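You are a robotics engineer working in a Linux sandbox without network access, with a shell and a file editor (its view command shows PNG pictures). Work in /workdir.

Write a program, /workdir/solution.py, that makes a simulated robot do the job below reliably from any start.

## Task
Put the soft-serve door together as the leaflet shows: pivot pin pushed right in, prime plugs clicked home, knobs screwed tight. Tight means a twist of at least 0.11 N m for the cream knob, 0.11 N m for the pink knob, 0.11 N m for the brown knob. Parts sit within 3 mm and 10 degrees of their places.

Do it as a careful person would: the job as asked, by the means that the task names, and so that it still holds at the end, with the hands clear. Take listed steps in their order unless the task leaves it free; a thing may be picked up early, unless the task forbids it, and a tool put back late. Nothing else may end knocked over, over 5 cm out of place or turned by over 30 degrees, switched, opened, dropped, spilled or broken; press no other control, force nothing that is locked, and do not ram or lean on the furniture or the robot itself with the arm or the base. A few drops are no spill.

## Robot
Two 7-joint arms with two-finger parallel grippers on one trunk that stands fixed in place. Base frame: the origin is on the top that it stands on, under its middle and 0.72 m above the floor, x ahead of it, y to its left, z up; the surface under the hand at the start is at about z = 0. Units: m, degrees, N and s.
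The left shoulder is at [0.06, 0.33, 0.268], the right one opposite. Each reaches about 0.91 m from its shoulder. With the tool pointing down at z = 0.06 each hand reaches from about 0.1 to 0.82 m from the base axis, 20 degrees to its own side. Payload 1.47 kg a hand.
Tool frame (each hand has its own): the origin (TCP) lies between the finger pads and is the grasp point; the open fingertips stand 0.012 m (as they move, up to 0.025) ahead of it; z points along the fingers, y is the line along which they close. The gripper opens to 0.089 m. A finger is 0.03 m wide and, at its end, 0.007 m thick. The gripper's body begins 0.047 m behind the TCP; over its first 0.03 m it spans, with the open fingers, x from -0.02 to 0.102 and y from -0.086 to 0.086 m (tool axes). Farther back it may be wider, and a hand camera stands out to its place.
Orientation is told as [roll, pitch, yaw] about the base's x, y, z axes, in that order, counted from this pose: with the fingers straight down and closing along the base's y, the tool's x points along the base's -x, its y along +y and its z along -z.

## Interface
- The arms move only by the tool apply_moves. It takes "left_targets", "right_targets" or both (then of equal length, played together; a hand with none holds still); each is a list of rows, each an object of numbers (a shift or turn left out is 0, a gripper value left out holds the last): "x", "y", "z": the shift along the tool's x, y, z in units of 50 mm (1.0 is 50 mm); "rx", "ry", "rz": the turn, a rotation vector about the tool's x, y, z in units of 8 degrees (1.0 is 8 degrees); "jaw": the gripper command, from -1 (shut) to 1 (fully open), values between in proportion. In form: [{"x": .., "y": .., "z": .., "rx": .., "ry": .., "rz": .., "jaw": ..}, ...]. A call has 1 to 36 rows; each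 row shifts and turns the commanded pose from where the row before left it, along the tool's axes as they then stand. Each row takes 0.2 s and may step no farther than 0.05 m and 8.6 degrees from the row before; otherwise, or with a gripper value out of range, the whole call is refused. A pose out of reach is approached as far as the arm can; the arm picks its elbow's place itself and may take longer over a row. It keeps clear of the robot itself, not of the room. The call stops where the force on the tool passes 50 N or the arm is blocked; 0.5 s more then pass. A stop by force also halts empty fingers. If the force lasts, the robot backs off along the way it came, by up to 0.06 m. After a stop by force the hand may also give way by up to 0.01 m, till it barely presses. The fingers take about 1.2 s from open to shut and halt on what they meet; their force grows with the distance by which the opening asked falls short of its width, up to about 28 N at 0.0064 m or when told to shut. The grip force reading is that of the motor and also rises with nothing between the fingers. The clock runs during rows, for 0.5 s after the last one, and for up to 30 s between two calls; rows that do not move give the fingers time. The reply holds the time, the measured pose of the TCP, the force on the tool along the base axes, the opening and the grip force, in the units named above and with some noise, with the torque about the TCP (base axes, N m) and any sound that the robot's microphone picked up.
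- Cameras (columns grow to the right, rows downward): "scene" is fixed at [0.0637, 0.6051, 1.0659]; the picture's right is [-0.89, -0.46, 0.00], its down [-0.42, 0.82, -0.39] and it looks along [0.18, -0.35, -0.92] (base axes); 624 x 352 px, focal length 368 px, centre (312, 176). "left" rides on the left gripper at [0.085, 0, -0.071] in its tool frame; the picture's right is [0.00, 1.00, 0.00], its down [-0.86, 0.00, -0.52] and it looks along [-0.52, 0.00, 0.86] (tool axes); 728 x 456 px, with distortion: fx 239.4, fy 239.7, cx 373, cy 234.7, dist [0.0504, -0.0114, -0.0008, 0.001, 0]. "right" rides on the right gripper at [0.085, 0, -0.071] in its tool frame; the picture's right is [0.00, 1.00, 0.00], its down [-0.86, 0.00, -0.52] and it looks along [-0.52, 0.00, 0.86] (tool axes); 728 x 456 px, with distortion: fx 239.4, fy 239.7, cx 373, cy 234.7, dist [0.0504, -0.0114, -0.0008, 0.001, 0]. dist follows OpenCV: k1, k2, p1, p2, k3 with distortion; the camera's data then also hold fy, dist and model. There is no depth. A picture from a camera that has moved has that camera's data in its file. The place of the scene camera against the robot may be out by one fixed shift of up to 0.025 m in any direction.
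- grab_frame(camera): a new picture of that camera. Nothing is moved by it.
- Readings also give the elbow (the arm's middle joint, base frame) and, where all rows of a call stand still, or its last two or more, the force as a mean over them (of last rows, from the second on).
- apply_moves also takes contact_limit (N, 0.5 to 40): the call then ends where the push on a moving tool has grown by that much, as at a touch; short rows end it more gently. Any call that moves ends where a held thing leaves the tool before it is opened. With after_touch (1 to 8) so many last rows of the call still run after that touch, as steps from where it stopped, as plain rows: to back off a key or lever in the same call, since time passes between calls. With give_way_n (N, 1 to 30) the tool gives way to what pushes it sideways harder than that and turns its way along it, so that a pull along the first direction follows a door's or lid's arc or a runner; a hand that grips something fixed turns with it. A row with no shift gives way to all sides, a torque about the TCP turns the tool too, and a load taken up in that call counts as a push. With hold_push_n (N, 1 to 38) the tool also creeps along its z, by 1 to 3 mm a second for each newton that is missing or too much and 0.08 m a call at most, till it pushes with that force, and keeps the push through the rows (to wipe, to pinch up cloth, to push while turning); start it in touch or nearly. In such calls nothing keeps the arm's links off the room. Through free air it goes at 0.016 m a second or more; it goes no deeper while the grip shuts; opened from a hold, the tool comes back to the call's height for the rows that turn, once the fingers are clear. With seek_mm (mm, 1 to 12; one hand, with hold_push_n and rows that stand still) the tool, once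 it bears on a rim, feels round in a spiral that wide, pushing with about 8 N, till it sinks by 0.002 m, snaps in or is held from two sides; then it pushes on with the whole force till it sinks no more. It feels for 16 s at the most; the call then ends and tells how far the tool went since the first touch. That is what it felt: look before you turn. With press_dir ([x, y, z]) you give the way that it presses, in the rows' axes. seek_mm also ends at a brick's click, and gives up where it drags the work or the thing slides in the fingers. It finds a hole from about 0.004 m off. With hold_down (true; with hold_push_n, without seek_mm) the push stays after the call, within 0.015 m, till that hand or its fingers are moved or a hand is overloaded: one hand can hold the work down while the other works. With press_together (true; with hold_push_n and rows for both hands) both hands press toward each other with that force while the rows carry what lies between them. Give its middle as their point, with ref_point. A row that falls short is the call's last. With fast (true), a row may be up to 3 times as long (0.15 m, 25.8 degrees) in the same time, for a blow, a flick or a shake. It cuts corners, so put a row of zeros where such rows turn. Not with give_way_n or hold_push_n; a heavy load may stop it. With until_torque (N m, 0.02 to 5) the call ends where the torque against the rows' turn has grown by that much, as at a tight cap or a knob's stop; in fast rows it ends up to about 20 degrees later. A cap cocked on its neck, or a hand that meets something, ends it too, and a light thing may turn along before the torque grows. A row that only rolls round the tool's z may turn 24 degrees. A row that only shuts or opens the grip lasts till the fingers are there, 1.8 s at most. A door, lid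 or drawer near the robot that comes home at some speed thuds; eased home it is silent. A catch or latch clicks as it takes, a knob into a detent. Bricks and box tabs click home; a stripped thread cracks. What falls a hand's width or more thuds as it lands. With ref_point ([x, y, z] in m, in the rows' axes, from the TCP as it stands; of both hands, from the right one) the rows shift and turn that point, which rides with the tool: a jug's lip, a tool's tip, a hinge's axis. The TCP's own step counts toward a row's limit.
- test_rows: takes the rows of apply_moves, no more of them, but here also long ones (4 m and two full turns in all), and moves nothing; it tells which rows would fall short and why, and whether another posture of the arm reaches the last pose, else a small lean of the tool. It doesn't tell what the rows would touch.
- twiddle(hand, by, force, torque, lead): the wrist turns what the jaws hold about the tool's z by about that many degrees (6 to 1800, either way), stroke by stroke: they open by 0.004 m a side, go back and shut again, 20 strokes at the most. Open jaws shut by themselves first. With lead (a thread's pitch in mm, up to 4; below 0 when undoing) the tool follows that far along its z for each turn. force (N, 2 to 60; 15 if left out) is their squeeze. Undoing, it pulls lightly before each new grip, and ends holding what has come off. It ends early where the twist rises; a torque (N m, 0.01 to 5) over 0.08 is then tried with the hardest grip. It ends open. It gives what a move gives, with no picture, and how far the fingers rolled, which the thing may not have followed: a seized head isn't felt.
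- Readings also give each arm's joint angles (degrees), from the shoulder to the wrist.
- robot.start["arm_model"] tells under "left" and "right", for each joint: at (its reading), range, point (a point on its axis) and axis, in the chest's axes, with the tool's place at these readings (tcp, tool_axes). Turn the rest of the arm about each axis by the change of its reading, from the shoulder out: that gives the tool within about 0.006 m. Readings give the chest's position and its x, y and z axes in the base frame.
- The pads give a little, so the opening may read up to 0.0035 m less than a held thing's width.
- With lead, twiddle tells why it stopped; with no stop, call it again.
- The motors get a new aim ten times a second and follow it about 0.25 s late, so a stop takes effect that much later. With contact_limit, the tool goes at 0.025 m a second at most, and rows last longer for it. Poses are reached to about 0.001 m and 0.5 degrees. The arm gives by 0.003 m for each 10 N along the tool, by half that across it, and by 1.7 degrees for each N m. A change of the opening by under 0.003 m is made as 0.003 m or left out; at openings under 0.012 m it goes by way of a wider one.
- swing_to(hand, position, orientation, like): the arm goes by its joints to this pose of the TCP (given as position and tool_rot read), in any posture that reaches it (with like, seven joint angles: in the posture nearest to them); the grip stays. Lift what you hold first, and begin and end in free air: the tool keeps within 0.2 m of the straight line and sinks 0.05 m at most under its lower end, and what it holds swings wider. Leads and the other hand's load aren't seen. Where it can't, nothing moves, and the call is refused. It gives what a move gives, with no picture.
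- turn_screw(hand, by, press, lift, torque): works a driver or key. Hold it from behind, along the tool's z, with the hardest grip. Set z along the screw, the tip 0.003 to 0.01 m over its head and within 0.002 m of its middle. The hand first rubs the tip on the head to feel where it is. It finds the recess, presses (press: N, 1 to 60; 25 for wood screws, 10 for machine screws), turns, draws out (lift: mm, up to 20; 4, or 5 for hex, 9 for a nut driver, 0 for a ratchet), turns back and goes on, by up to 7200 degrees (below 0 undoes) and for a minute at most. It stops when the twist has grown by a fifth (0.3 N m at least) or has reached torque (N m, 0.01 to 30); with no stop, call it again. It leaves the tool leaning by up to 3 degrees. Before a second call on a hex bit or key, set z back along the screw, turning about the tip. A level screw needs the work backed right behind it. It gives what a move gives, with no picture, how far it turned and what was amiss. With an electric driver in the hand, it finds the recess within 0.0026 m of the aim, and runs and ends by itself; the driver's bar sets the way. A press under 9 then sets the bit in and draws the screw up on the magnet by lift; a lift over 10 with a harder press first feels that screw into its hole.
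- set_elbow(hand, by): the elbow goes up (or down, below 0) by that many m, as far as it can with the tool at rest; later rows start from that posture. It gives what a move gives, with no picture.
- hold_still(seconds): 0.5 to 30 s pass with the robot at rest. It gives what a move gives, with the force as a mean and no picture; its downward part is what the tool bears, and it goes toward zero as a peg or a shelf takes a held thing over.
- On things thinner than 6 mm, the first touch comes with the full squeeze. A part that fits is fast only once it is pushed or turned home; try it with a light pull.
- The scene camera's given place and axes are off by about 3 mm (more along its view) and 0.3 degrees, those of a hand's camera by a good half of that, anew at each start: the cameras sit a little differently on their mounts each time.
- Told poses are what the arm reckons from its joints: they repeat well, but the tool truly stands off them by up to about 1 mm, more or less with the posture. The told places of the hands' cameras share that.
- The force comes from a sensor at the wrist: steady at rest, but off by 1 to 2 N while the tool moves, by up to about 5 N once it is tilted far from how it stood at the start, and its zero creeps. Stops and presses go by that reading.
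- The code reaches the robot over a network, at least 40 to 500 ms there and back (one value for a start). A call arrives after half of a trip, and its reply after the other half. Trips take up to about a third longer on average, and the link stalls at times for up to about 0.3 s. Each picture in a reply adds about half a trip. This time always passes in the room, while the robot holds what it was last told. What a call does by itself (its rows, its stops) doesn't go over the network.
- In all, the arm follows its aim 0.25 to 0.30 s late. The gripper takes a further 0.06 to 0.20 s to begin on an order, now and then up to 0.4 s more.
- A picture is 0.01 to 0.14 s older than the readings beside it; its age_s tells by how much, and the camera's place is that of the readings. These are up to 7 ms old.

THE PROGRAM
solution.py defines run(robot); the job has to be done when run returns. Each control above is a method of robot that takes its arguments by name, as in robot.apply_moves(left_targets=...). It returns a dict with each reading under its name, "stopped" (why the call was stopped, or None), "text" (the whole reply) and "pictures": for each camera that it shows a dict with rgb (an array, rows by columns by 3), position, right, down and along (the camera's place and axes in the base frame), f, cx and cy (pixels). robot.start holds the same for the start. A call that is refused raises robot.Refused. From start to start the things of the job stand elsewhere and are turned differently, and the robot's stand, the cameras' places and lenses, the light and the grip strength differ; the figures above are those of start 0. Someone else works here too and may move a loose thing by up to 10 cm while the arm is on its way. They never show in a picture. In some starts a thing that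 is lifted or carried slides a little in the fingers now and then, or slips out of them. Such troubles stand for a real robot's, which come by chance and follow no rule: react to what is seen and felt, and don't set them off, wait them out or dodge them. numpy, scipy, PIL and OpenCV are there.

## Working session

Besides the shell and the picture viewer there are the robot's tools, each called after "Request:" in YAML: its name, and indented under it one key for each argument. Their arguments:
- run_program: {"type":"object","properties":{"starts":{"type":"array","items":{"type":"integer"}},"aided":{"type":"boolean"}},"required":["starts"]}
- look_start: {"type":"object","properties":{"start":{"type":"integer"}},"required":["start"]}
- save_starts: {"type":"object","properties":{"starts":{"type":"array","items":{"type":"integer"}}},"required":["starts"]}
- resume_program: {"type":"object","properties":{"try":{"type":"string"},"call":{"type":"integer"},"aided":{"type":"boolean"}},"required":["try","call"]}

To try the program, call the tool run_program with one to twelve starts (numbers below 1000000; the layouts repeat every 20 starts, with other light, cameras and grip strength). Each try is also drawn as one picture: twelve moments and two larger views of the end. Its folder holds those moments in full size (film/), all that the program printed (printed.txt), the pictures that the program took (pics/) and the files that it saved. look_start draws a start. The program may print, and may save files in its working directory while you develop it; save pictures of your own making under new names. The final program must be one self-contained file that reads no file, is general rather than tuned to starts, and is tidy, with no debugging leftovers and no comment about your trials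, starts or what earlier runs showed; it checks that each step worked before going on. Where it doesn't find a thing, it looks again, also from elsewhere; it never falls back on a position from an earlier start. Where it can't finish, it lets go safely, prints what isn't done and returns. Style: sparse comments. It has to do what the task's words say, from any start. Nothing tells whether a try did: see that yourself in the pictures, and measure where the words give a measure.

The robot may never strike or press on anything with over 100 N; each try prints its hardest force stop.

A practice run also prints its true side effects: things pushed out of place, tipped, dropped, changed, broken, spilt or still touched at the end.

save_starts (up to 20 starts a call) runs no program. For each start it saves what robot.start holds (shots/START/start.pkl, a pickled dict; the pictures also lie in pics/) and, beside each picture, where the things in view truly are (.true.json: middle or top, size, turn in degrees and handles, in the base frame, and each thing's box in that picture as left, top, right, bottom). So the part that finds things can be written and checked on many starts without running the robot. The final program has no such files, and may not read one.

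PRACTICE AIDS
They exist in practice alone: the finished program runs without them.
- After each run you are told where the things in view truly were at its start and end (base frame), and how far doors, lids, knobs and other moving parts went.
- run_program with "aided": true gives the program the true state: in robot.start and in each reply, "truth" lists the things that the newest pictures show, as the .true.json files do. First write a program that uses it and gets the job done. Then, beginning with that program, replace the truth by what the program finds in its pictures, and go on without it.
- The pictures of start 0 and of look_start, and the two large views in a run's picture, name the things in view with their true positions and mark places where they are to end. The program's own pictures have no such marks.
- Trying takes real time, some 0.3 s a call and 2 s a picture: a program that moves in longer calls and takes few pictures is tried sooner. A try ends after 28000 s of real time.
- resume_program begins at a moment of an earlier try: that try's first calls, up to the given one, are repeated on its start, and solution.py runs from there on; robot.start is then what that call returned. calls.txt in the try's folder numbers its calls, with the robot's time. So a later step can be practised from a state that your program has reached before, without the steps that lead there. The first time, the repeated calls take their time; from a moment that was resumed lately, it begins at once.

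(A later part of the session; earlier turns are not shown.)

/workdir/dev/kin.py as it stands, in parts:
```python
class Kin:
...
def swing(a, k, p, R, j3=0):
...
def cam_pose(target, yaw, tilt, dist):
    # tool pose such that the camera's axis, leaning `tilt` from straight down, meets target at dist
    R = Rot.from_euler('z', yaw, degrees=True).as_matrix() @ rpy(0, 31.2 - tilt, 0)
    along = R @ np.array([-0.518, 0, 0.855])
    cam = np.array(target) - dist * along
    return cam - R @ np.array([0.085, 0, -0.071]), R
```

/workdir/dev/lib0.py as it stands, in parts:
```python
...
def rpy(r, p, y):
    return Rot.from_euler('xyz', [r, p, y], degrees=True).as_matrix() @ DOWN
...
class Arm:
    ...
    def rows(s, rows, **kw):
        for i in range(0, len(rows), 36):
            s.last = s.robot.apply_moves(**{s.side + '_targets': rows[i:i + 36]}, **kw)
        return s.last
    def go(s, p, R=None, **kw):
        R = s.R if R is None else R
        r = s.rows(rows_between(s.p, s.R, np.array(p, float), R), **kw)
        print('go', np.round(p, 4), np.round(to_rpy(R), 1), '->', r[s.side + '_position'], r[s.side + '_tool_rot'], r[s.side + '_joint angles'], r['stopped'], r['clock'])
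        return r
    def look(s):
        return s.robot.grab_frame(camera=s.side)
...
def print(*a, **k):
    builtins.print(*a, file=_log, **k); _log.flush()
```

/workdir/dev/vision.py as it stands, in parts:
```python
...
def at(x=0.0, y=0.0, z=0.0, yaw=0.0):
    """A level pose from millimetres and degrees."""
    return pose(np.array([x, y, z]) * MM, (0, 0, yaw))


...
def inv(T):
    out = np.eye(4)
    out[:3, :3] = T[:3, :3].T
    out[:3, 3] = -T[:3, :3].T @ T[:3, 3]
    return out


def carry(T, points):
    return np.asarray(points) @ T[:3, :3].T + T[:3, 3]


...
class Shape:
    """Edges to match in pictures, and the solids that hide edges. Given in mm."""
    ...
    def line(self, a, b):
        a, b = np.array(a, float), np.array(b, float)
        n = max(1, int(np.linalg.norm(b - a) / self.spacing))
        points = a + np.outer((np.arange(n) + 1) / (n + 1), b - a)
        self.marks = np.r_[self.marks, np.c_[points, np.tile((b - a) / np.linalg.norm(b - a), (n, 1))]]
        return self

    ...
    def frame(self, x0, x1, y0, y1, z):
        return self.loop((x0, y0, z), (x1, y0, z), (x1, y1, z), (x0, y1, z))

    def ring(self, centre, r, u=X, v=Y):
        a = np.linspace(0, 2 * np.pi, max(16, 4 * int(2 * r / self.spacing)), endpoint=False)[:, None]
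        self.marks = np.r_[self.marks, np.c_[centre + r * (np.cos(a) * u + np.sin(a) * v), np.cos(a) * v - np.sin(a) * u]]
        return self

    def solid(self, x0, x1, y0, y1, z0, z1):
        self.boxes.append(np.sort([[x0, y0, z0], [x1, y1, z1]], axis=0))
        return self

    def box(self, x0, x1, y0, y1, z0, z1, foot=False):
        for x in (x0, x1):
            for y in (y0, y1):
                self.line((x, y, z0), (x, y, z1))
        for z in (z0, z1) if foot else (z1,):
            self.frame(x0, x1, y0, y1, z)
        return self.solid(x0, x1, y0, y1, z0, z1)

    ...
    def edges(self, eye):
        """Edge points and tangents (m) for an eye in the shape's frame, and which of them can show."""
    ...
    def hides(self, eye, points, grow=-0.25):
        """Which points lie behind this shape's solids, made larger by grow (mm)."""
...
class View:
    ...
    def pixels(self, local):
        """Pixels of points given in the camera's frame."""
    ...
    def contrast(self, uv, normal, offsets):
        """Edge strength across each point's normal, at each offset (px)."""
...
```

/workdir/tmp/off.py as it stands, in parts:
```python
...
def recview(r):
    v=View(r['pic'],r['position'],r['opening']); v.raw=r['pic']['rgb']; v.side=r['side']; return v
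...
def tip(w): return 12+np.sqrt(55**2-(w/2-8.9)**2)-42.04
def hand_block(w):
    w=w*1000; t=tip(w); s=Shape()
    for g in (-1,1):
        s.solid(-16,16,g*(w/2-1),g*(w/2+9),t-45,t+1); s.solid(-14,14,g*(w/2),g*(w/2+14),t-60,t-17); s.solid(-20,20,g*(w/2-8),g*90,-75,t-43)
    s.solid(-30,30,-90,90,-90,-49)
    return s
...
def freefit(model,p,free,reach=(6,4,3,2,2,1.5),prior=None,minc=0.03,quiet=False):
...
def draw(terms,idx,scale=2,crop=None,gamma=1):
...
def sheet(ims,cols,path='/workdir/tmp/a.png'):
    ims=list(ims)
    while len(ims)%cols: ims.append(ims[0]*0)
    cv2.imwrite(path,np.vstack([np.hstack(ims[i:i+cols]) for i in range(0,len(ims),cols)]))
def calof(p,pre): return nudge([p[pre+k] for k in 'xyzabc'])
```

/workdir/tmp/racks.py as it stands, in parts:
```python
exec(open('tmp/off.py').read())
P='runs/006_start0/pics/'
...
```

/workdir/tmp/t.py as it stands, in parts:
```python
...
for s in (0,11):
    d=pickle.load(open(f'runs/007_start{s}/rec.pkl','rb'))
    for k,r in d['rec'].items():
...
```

View /workdir/tmp/a.png

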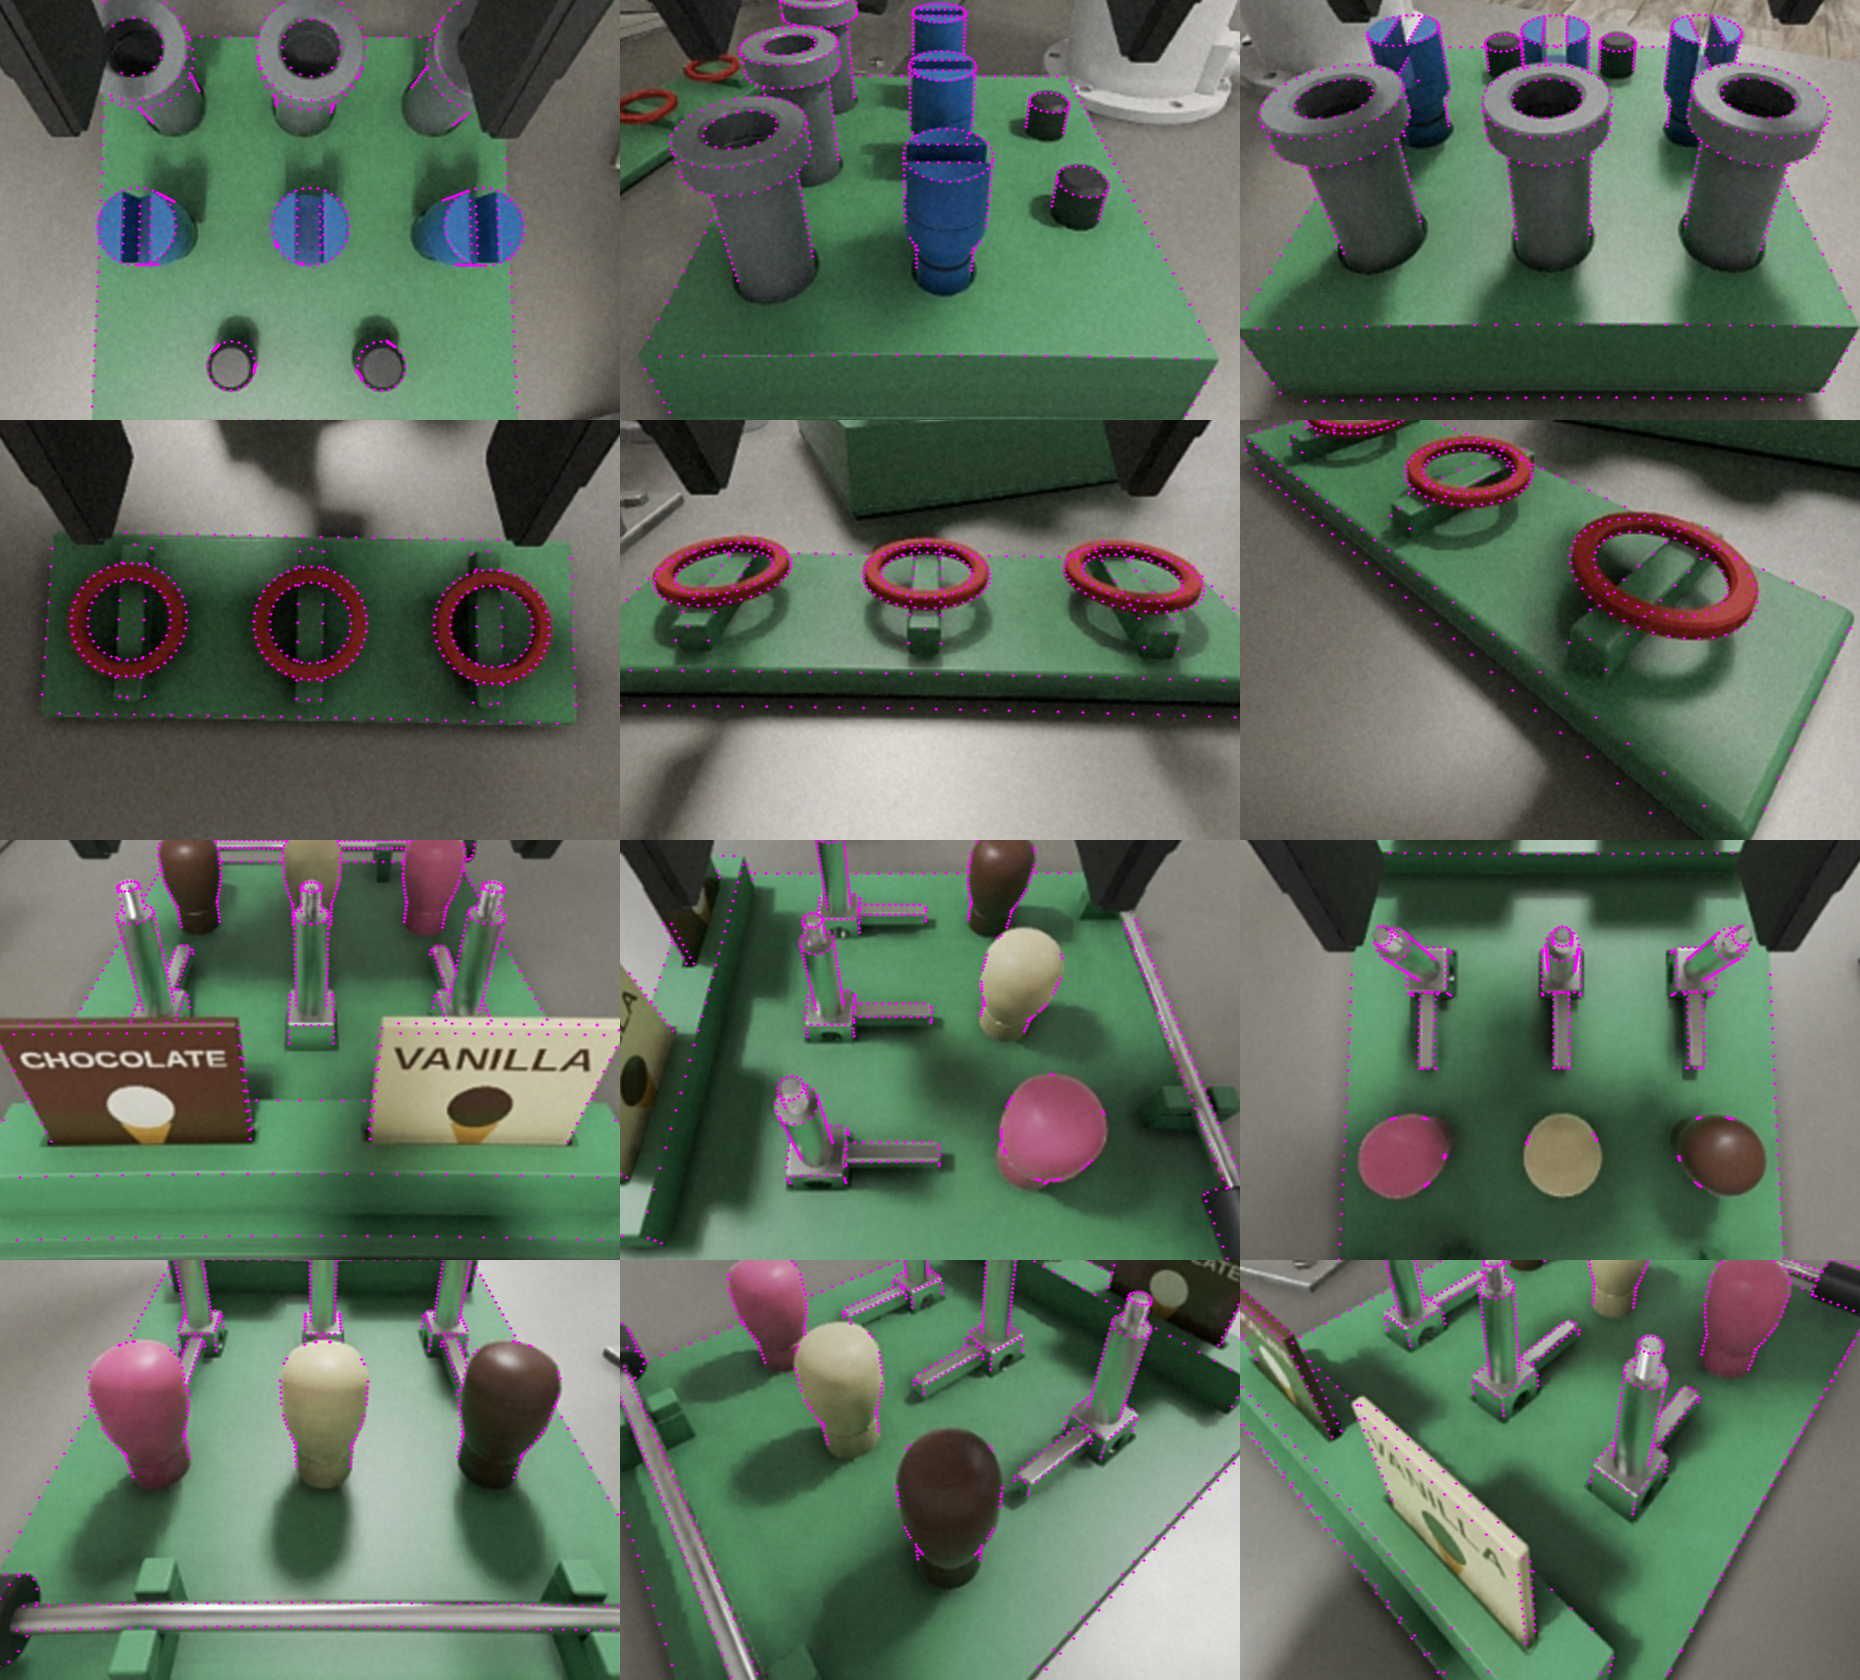

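```bash
cd /workdir
cat > tmp/fing.py <<'E'
exec(open('tmp/off.py').read())
def door():
    s=Shape(4); s.frame(-21.4,21.7,-120,120,125).solid(-21.4,21.7,-120,120,65,125)
    for y in (-55,0,55): s.ring((0,y,125),17.6)
    for q in (-1,1):
        s.ring((2,q*102,124.6),5.05).box(-46.3,-21.3,q*8.8,q*46.2,138,158.3).box(-46.3,-21.3,q*63.8,q*78,138,158.3)
        s.box(35.7,49.8,q*24,q*86,119,134).frame(40.9,44.5,q*29.6,q*80.2,134)
    return s.solid(-46,-22.3,-78,78,112,138).solid(22,32,-130,130,20,117)
D=door()
def fingers(w,g):
    w=w*1000; t=tip(w); s=Shape(2)
    for q in (-1,1):
        a=q*(w/2+g.i); b=q*(w/2+g.o)
        s.line((g.x,b,t+g.t-2),(g.x,b,t-16)).line((g.x,q*(w/2+2.5),t+g.t),(g.x,q*(w/2+6),t+g.t))
        if w>15: s.line((-g.x2,a,t-3),(-g.x2,a,t-32)).line((-12,a,t+g.t2),(12,a,t+g.t2))
        s.line((g.x3,q*(w/2+g.o3),t-24),(g.x3,q*(w/2+g.o3),t-36))
    return s
S=(0,1,2,5,9,11,12,14,19); VV={}
p=dict(i=0,o=7.3,x=15,x2=15,t=0,t2=0,x3=12,o3=12); prior={}
for s in S:
    d=pickle.load(open(f'runs/007_start{s}/rec.pkl','rb')); VV[s]=[recview(d['rec'][k]) for k in ('door180','door120','door-120','jaw0','jaw-0.6','jaw-1')]
    # coarse y
    v=VV[s][0]; best=None
    for y in (np.arange(230,270,1.5) if v.side=='left' else np.arange(-270,-130,1.5)):
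      for x in (234,236,238,240):
        L=inv(v.eye)@at(x,y); P,t,ok=D.edges(inv(L)[:3,3]); ok&=~D.hides(inv(L)[:3,3],P); uv=v.pixels(carry(L,P[ok])); n=(v.pixels(carry(L,P[ok]+t[ok]*1e-4))-uv)[:,::-1]*(1,-1); n/=np.linalg.norm(n,axis=1)[:,None]
        sc=np.minimum(v.contrast(uv,n,np.arange(-1,1.1,.5)).max(1),.15).mean()
        if best is None or sc>best[0]: best=(sc,x,y)
    p.update({f'{s}X':best[1],f'{s}Y':best[2],f'{s}Z':0,f'{s}W':0}); prior[f'{s}Z']=.7
    for k in 'xyzabc': p[f'{s}{k}']=0; prior[f'{s}{k}']=1.7 if k in 'xyz' else .17
def mk(s,fing=True):
    def model(p):
        g=type('o',(),p)
        return [t for j,v in enumerate(VV[s]) for t in ([(v,v.eye@calof(p,str(s)),[(D,at(*[p[f'{s}{k}'] for k in 'XYZW']),1),(hand_block(v.opening),v.tool,0)])] if j<3 else [])+([(v,v.eye@calof(p,str(s)),[(fingers(v.opening,g),v.tool,1)])] if fing else [])]
    return model
F=['i','o','x','x2','t','t2','x3','o3']; out=[]
for s in S:
    p=freefit(mk(s,False),p,[f'{s}{k}' for k in 'XYZWxyzabc'],prior=prior,reach=(8,5,3,2,1.5))
    q=freefit(mk(s),p,['i','o','t','t2','x2','o3'],reach=(5,3,2),quiet=True); out.append([q[k] for k in F])
print(F); print(np.array(out)); print(np.mean(out,0))
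pickle.dump(p,open('tmp/fing.pkl','wb'))
T=mk(19)(q); sheet(draw(T,[1,6,7,8],3,(900,400),0.6),2)
E
python3 tmp/fing.py
```

```text
n 1583 used 1229 mad 0.184
0X=235.52 0Y=250.38 0Z=-0.21(±0.6) 0W=-0.17(±0.2) 0x=-0.10(±0.3) 0y=-0.24(±0.4) 0z=-1.76(±0.6) 0a=0.06 0b=0.04 0c=0.04
n 1580 used 1039 mad 0.267
1X=235.57 1Y=251.21 1Z=-0.19(±0.6) 1W=0.03(±0.2) 1x=1.13(±0.4) 1y=-0.62(±0.5) 1z=-1.80(±0.6) 1a=-0.01 1b=0.13 1c=0.09(±0.2)
n 1579 used 1038 mad 0.279
2X=235.79 2Y=250.51 2Z=-0.09(±0.6) 2W=-0.06(±0.2) 2x=-2.16(±0.4) 2y=-0.58(±0.5) 2z=-1.22(±0.6) 2a=0.17 2b=-0.06 2c=-0.00(±0.2)
n 1575 used 1231 mad 0.208
5X=235.24 5Y=-249.92 5Z=0.25(±0.6) 5W=-0.08(±0.2) 5x=-1.25(±0.3) 5y=1.54(±0.4) 5z=2.48(±0.6) 5a=-0.03 5b=0.00 5c=0.03
n 1578 used 1166 mad 0.215
9X=235.23 9Y=-249.94 9Z=0.30(±0.6) 9W=-0.03(±0.2) 9x=-0.86(±0.3) 9y=0.45(±0.4) 9z=2.06(±0.6) 9a=-0.07 9b=0.04 9c=0.05(±0.2)
n 1580 used 1149 mad 0.233
11X=235.33 11Y=-249.76 11Z=0.03(±0.6) 11W=-0.12(±0.2) 11x=-0.86(±0.3) 11y=-0.49(±0.4) 11z=-0.25(±0.6) 11a=0.10 11b=0.07 11c=0.08(±0.2)
n 1578 used 1223 mad 0.187
12X=234.81 12Y=-250.44 12Z=0.30(±0.6) 12W=0.13(±0.2) 12x=0.30(±0.3) 12y=-0.72(±0.4) 12z=1.39(±0.6) 12a=-0.15 12b=-0.23 12c=-0.14
n 1312 used 849 mad 0.279
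14X=236.28(±0.3) 14Y=-149.99 14Z=-0.15(±0.6) 14W=-0.25(±0.2) 14x=-0.70(±0.3) 14y=0.85(±0.4) 14z=-0.72(±0.6) 14a=0.07 14b=0.14 14c=0.10
n 1577 used 1106 mad 0.258
19X=234.93 19Y=-250.29 19Z=-0.37(±0.6) 19W=0.01(±0.2) 19x=1.10(±0.4) 19y=1.30(±0.4) 19z=-1.92(±0.6) 19a=0.19 19b=0.03 19c=0.02(±0.2)
['i', 'o', 'x', 'x2', 't', 't2', 'x3', 'o3']
[[ 0.18  7.34 15.   14.81 -1.62 -1.24 12.   12.2 ]
 [ 0.19  7.14 15.   14.6  -1.48 -0.93 12.   12.13]
 [ 0.33  7.32 15.   14.59 -1.85 -1.22 12.   11.98]
 [-0.03  7.53 15.   14.12 -1.95 -2.07 12.   12.18]
 [ 0.06  7.28 15.   14.48 -2.34 -2.08 12.   12.14]
 [-0.17  7.3  15.   13.8  -1.67 -1.97 12.   12.25]
 [ 0.26  7.3  15.   14.32 -2.72 -1.88 12.   11.17]
 [ 0.13  7.4  15.   14.09 -1.59 -1.54 12.   12.11]
 [ 0.1   7.32 15.   14.28 -1.71 -1.6  12.   11.53]]
[ 0.12  7.33 15.   14.34 -1.88 -1.61 12.   11.96]
```

View /workdir/tmp/a.png

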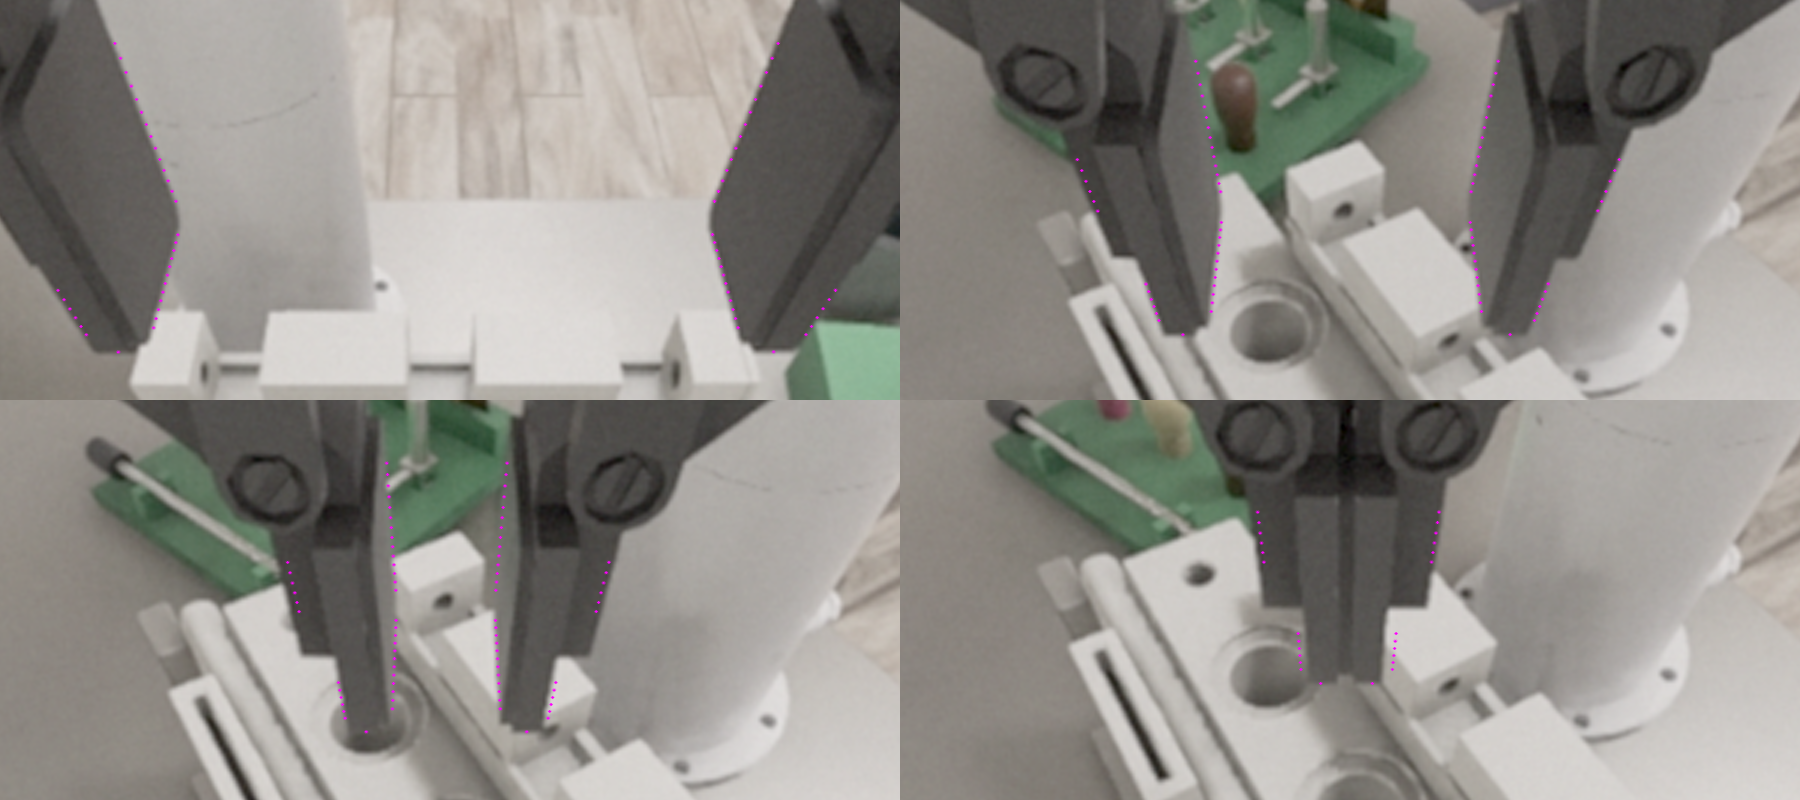

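```bash
cd /workdir
cat > dev/e6.py <<'E'
def run(robot):
    a = Arm(robot, 'left'); k = Kin(robot, 'left')
    b = Arm(robot, 'right'); kb = Kin(robot, 'right')
    swing(b, kb, [0.35, -0.2, 0.3], rpy(0, 0, 90))
    swing(a, k, [0.236, 0.25, 0.30], rpy(0, 0, 180))
    R = rpy(0, 0, 180); cmd = np.array([0.236, 0.25, 0.30])
    def step(d, n=1, w=(0, 0, 0), **kw):
        nonlocal cmd
        d = np.array(d) / 1000; cmd = cmd + d; l = R.T @ d / 0.05 / n
        r = a.rows([dict(x=l[0], y=l[1], z=l[2], rx=w[0] / 8, ry=w[1] / 8, rz=w[2] / 8)] * n, **kw)
        print('step', d * 1000, w, 'err', np.round((a.p - cmd) * 1000, 1), r['left_tool_rot'], r['left_force'], r['left_moment'], r['clock'])
    step([0, 0, 0]); step([0, 0, -30], 2); step([0, 0, 0]); step([0, 0, -10]); step([0, 0, -10])
    for d in ([.3, 0, 0], [.3, 0, 0], [-.3, 0, 0], [-.3, 0, 0], [0, .3, 0], [0, .3, 0], [0, -.3, 0], [0, -.3, 0], [0, 0, -10], [0, 0, -10], [0, 0, -20]): step(d)
    step([0, 0, -20], 2, contact_limit=3); step([0, 0, 0]); step([0, 0, 40], 2); step([0, 50, 0], 2); step([0, 0, -40], 2); step([0, 0, -10], 2)
    step([0, 0, 0], 1, (0.3, 0, 0)); step([0, 0, 0], 1, (-0.3, 0, 0)); step([0, 0, 0], 1, (0, 0.3, 0)); step([0, 0, 0], 1, (0, -0.3, 0))
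    # lift parts and show them to the other camera
    def jaw(w): return float(np.clip(w / 0.0444 - 1, -1, 1))
    def show(a, k, b, kb, name, p, yaw, wopen, lift, spot, eyeyaw):
        swing(a, k, [a.p[0], a.p[1], 0.28], a.R)
        swing(a, k, [p[0], p[1], 0.28], rpy(0, 0, yaw))
        a.rows([dict(jaw=jaw(wopen))]); a.go([p[0], p[1], p[2] + 0.04], rpy(0, 0, yaw)); a.go([p[0], p[1], p[2] + 0.02], rpy(0, 0, yaw)); a.look()
        a.go(p, rpy(0, 0, yaw), contact_limit=5)
        r = a.rows([dict(jaw=-1 if name != 'seal' else jaw(0.031))]); print(name, 'grip', r[a.side + '_opening'], r[a.side + '_grip_force'], r[a.side + '_force'])
        a.look(); g = a.p; Rg = a.R
        a.go(g + [0, 0, lift]); a.go([g[0], g[1], 0.28])
        swing(a, k, spot, rpy(0, 0, eyeyaw + 90)); r = a.look(); print(name, a.last[a.side + '_opening'], r['truth'])
        pe, Re = cam_pose(np.array(spot) - [0, 0, 0.01], eyeyaw, 80, 0.19)
        swing(b, kb, pe, Re); b.look()
        a.go(spot, rpy(0, 0, eyeyaw + 180)); b.look(); a.look()
        swing(a, k, [g[0], g[1], 0.28], Rg); a.go(g + [0, 0, lift], Rg); a.go(g + [0, 0, lift - 0.005], Rg); a.go(g + [0, 0, 0.001], Rg, contact_limit=5)
        a.rows([dict(jaw=jaw(wopen))]); a.go(a.p + [0, 0, 0.08])
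    def rack(X, Y, yaw, x, y, z):
        c, s = np.cos(np.radians(yaw)), np.sin(np.radians(yaw))
        return np.array([X + c * x - s * y, Y + s * x + c * y, z]) / 1000
    spot = [0.33, 0.08, 0.30]
    V = (136.9, 530.3, 21); L = (186.2, -29.2, -21)
    show(a, k, b, kb, 'seal', rack(326, 513.4, -1, 0, 0, 40), 179, 0.045, 0.02, spot, 90)
    show(a, k, b, kb, 'liner', rack(*V, 55, 0, 108), 201, 0.048, 0.045, spot, 90)
    show(a, k, b, kb, 'valve', rack(*V, 0, 55, 100), 201, 0.040, 0.045, spot, 90)
    show(a, k, b, kb, 'plug', rack(*V, -50, 28, 70), 201, 0.034, 0.03, spot, 90)
    show(a, k, b, kb, 'lever', rack(*L, 0, 0, 76), 159, 0.03, 0.02, spot, 90)
    show(a, k, b, kb, 'knob', rack(*L, 70, 0, 62), 159, 0.04, 0.02, spot, 90)
E
cat dev/lib0.py dev/kin.py dev/e6.py > solution.py
```

```text
(no output)
```

Request:
run_program:
  starts: [0]
  aided: true

```text
start 0: the program ran to its end; ended at 247 s after 172 calls; force stops 0; side effects: none; picture: runs/008_start0/film.png
truly, at the start (base frame, m): spout seal middle [0.327, 0.568, 0.021], turned -91.0 degrees; spout liner middle [0.169, 0.601, 0.052], turned -69.0 degrees; draw valve middle [0.117, 0.581, 0.048], turned -69.0 degrees; draw lever middle [0.22, 0.016, 0.042], turned -111.0 degrees; spout seal middle [0.326, 0.513, 0.021], turned -91.0 degrees; spout liner middle [0.189, 0.55, 0.052], turned -69.0 degrees; draw valve middle [0.137, 0.53, 0.048], turned -69.0 degrees; draw lever middle [0.2, -0.035, 0.042], turned -111.0 degrees; spout seal middle [0.325, 0.458, 0.021], turned -91.0 degrees; spout liner middle [0.208, 0.499, 0.052], turned -69.0 degrees; draw valve middle [0.157, 0.479, 0.048], turned -69.0 degrees; pivot pin middle [0.302, -0.077, 0.032], turned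 -7.0 degrees; cream knob middle [0.251, -0.055, 0.039], turned -111.0 degrees; pink knob middle [0.232, -0.106, 0.039], turned -111.0 degrees; brown knob middle [0.271, -0.003, 0.039], turned -111.0 degrees; prime plug middle [0.081, 0.538, 0.039], turned -69.0 degrees
truly, at the end (base frame, m): spout seal middle [0.328, 0.569, 0.021], turned -91.0 degrees; spout liner middle [0.169, 0.601, 0.052], turned -69.0 degrees; draw valve middle [0.118, 0.582, 0.048], turned -63.0 degrees; draw lever middle [0.22, 0.016, 0.042], turned -111.0 degrees; spout seal middle [0.326, 0.514, 0.021], turned -91.0 degrees; spout liner middle [0.189, 0.55, 0.052], turned -69.0 degrees; draw valve middle [0.137, 0.53, 0.048], turned -69.0 degrees; draw lever middle [0.2, -0.035, 0.042], turned -111.0 degrees; spout seal middle [0.325, 0.459, 0.021], turned -91.0 degrees; spout liner middle [0.208, 0.499, 0.052], turned -69.0 degrees; draw valve middle [0.157, 0.479, 0.048], turned -69.0 degrees; draw lever middle [0.181, -0.087, 0.042], turned -111.0 degrees; pivot pin middle [0.302, -0.077, 0.032], turned -7.0 degrees; vanilla card middle [0.12, -0.047, 0.045], turned -111.0 degrees; chocolate card middle [0.149, 0.027, 0.045], turned -111.0 degrees; cream knob middle [0.251, -0.055, 0.039], turned -111.0 degrees
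```

```bash
cd /workdir; grep -E "^step|grip|REF" runs/008_start0/log.txt | cut -c1-200; grep -E "^(go|swing)" runs/008_start0/log.txt | grep -v "None [0-9.]*$" | cut -c1-250;  ls runs/008_start0/pics/*.png | xargs -n1 basename | tr '\n' ' '
```

```text
step [0. 0. 0.] (0, 0, 0) err [ 0.4  0.  -0.1] [-0.1, 0.1, 179.9] [0.4, 0.2, -0.2] [-0.02, 0.07, 0.0] 9.9
step [  0.   0. -30.] (0, 0, 0) err [0.  0.2 0. ] [-0.1, 0.1, 179.9] [0.0, 0.1, 0.1] [-0.01, 0.0, 0.0] 11.2
step [0. 0. 0.] (0, 0, 0) err [-0.1  0.2  0.1] [-0.1, 0.1, 179.9] [0.0, 0.1, 0.3] [-0.01, 0.0, 0.0] 12.3
step [  0.   0. -10.] (0, 0, 0) err [ 0.1 -0.1 -0.3] [-0.2, 0.1, 179.9] [0.1, 0.0, -0.4] [-0.01, 0.02, -0.01] 13.3
step [  0.   0. -10.] (0, 0, 0) err [ 0.2  0.2 -0.6] [-0.1, 0.1, 179.9] [0.0, 0.0, -0.2] [0.0, 0.01, 0.0] 14.4
step [0.3 0.  0. ] (0, 0, 0) err [-0.1  0.2 -0.5] [-0.1, 0.1, 179.9] [0.2, -0.2, -0.2] [0.03, 0.02, 0.0] 15.4
step [0.3 0.  0. ] (0, 0, 0) err [-0.4  0.2 -0.5] [-0.1, 0.1, 179.9] [0.1, -0.3, -0.2] [0.04, 0.01, 0.0] 16.5
step [-0.3  0.   0. ] (0, 0, 0) err [-0.1  0.1 -0.5] [-0.1, 0.1, 179.9] [0.2, -0.2, -0.1] [0.04, 0.02, 0.0] 17.6
step [-0.3  0.   0. ] (0, 0, 0) err [ 0.2  0.2 -0.5] [-0.1, 0.1, 179.9] [0.0, -0.3, 0.0] [0.05, 0.0, 0.0] 18.7
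step [0.  0.3 0. ] (0, 0, 0) err [ 0.2 -0.1 -0.5] [-0.1, 0.1, 179.9] [0.2, -0.3, 0.0] [0.05, 0.03, 0.0] 19.8
step [0.  0.3 0. ] (0, 0, 0) err [ 0.2 -0.5 -0.5] [-0.1, 0.1, 179.9] [0.0, -0.1, -0.1] [0.02, -0.01, 0.0] 20.9
step [ 0.  -0.3  0. ] (0, 0, 0) err [ 0.2 -0.1 -0.5] [-0.1, 0.1, 179.9] [0.0, -0.2, 0.0] [0.03, 0.0, 0.0] 22.0
step [ 0.  -0.3  0. ] (0, 0, 0) err [ 0.2  0.1 -0.5] [-0.1, 0.1, 179.9] [0.1, -0.3, -0.2] [0.04, 0.01, 0.0] 23.1
step [  0.   0. -10.] (0, 0, 0) err [ 0.6 -0.3 -0.2] [-0.1, 0.1, 179.9] [0.1, -0.1, 0.3] [0.02, 0.01, 0.0] 24.1
step [  0.   0. -10.] (0, 0, 0) err [0.2 0.1 0. ] [-0.1, 0.1, 179.9] [0.0, -0.1, 0.3] [0.02, 0.0, 0.0] 25.3
step [  0.   0. -20.] (0, 0, 0) err [0.  0.3 0. ] [-0.1, 0.1, 179.9] [0.0, -0.1, 0.1] [0.01, -0.01, 0.0] 26.4
step [  0.   0. -20.] (0, 0, 0) err [ 0.1 -0.2 -0.2] [-0.2, 0.1, 179.9] [-0.1, -0.1, 0.1] [0.02, -0.03, 0.0] 28.1
step [0. 0. 0.] (0, 0, 0) err [-0.1 -0.2 -0.3] [-0.1, 0.1, 179.9] [0.0, -0.1, 0.3] [0.02, -0.01, 0.0] 29.1
step [ 0.  0. 40.] (0, 0, 0) err [-0.1  0.   0.2] [-0.1, 0.2, 179.9] [0.2, -0.4, -0.4] [0.06, 0.02, 0.0] 30.3
step [ 0. 50.  0.] (0, 0, 0) err [-0.2 -0.2 -0.6] [0.0, 0.1, 179.9] [0.2, -0.3, 0.1] [0.05, 0.03, 0.0] 31.6
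step [  0.   0. -40.] (0, 0, 0) err [-0.3  0.   0. ] [-0.1, 0.0, 179.9] [0.3, -0.1, 0.3] [0.02, 0.04, 0.0] 32.9
step [  0.   0. -10.] (0, 0, 0) err [ 0.1 -0.2 -0.5] [-0.1, 0.1, 179.9] [0.3, -0.2, 0.2] [0.02, 0.04, 0.0] 34.2
step [0. 0. 0.] (0.3, 0, 0) err [ 0.2 -0.3 -0.2] [-0.1, 0.1, 179.9] [0.3, -0.4, 0.1] [0.07, 0.04, 0.0] 35.2
step [0. 0. 0.] (-0.3, 0, 0) err [ 0.2 -0.3 -0.3] [-0.1, 0.1, 179.9] [0.2, -0.2, 0.2] [0.04, 0.02, 0.0] 36.3
step [0. 0. 0.] (0, 0.3, 0) err [ 0.2 -0.3 -0.3] [-0.1, 0.1, 179.9] [0.3, -0.2, 0.1] [0.03, 0.04, 0.0] 37.4
step [0. 0. 0.] (0, -0.3, 0) err [ 0.2 -0.3 -0.3] [-0.1, 0.1, 179.9] [0.1, -0.4, 0.3] [0.06, 0.01, 0.0] 38.4
seal grip 0.03 0.1 [0.2, -0.2, 0.4]
liner grip 0.0336 27.6 [-0.1, -0.3, 0.3]
valve grip 0.0248 27.7 [0.2, 0.2, 0.3]
plug grip 0.018 27.5 [0.2, 0.0, 0.3]
REFUSED [ 0.186 -0.029  0.28 ] [  0.   0. 159.] [ 71. -19.   0. 127.   0.  71.  50.] it found no way there; nothing moved
lever grip 0.0 22.4 [-0.2, -0.2, 0.5]
REFUSED [ 0.252 -0.054  0.28 ] [  0.   0. 159.] [ 64.  -9.   0. 118.   0.  71.  43.] it found no way there; nothing moved
knob grip 0.0 22.6 [-0.1, -0.5, 0.5]
REFUSED [0.099 0.437 0.28 ] [  -0.   -0. -166.] [-69. -79.   0. 156.  -0. 103. -56.] it found no way there; nothing moved
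go [0.3258 0.5133 0.0411] [0.00e+00 1.00e-01 1.79e+02] -> [0.3257, 0.5136, 0.0478] [0.0, 0.1, 179.0] [-31.4, -5.8, -3.4, 158.9, -0.5, 26.8, -35.4] stopped in row 1 (left hand): the force on the tool changed by as much as was asked; the commanded pose
000_left.png 000_right.png 000_scene.png 042_left.png 045_left.png 051_left.png 053_right.png 056_right.png 057_left.png 072_left.png 076_left.png 081_left.png 083_right.png 086_right.png 087_left.png 102_left.png 105_left.png 110_left.png 113_right.png 115_right.png 116_left.png 130_left.png 134_left.png 139_left.png 141_right.png 143_right.png 144_left.png 158_left.png 161_left.png 166_left.png 168_right.png 170_right.png 171_left.png 185_left.png 188_left.png 192_left.png 194_right.png 197_right.png 198_left.png 
```

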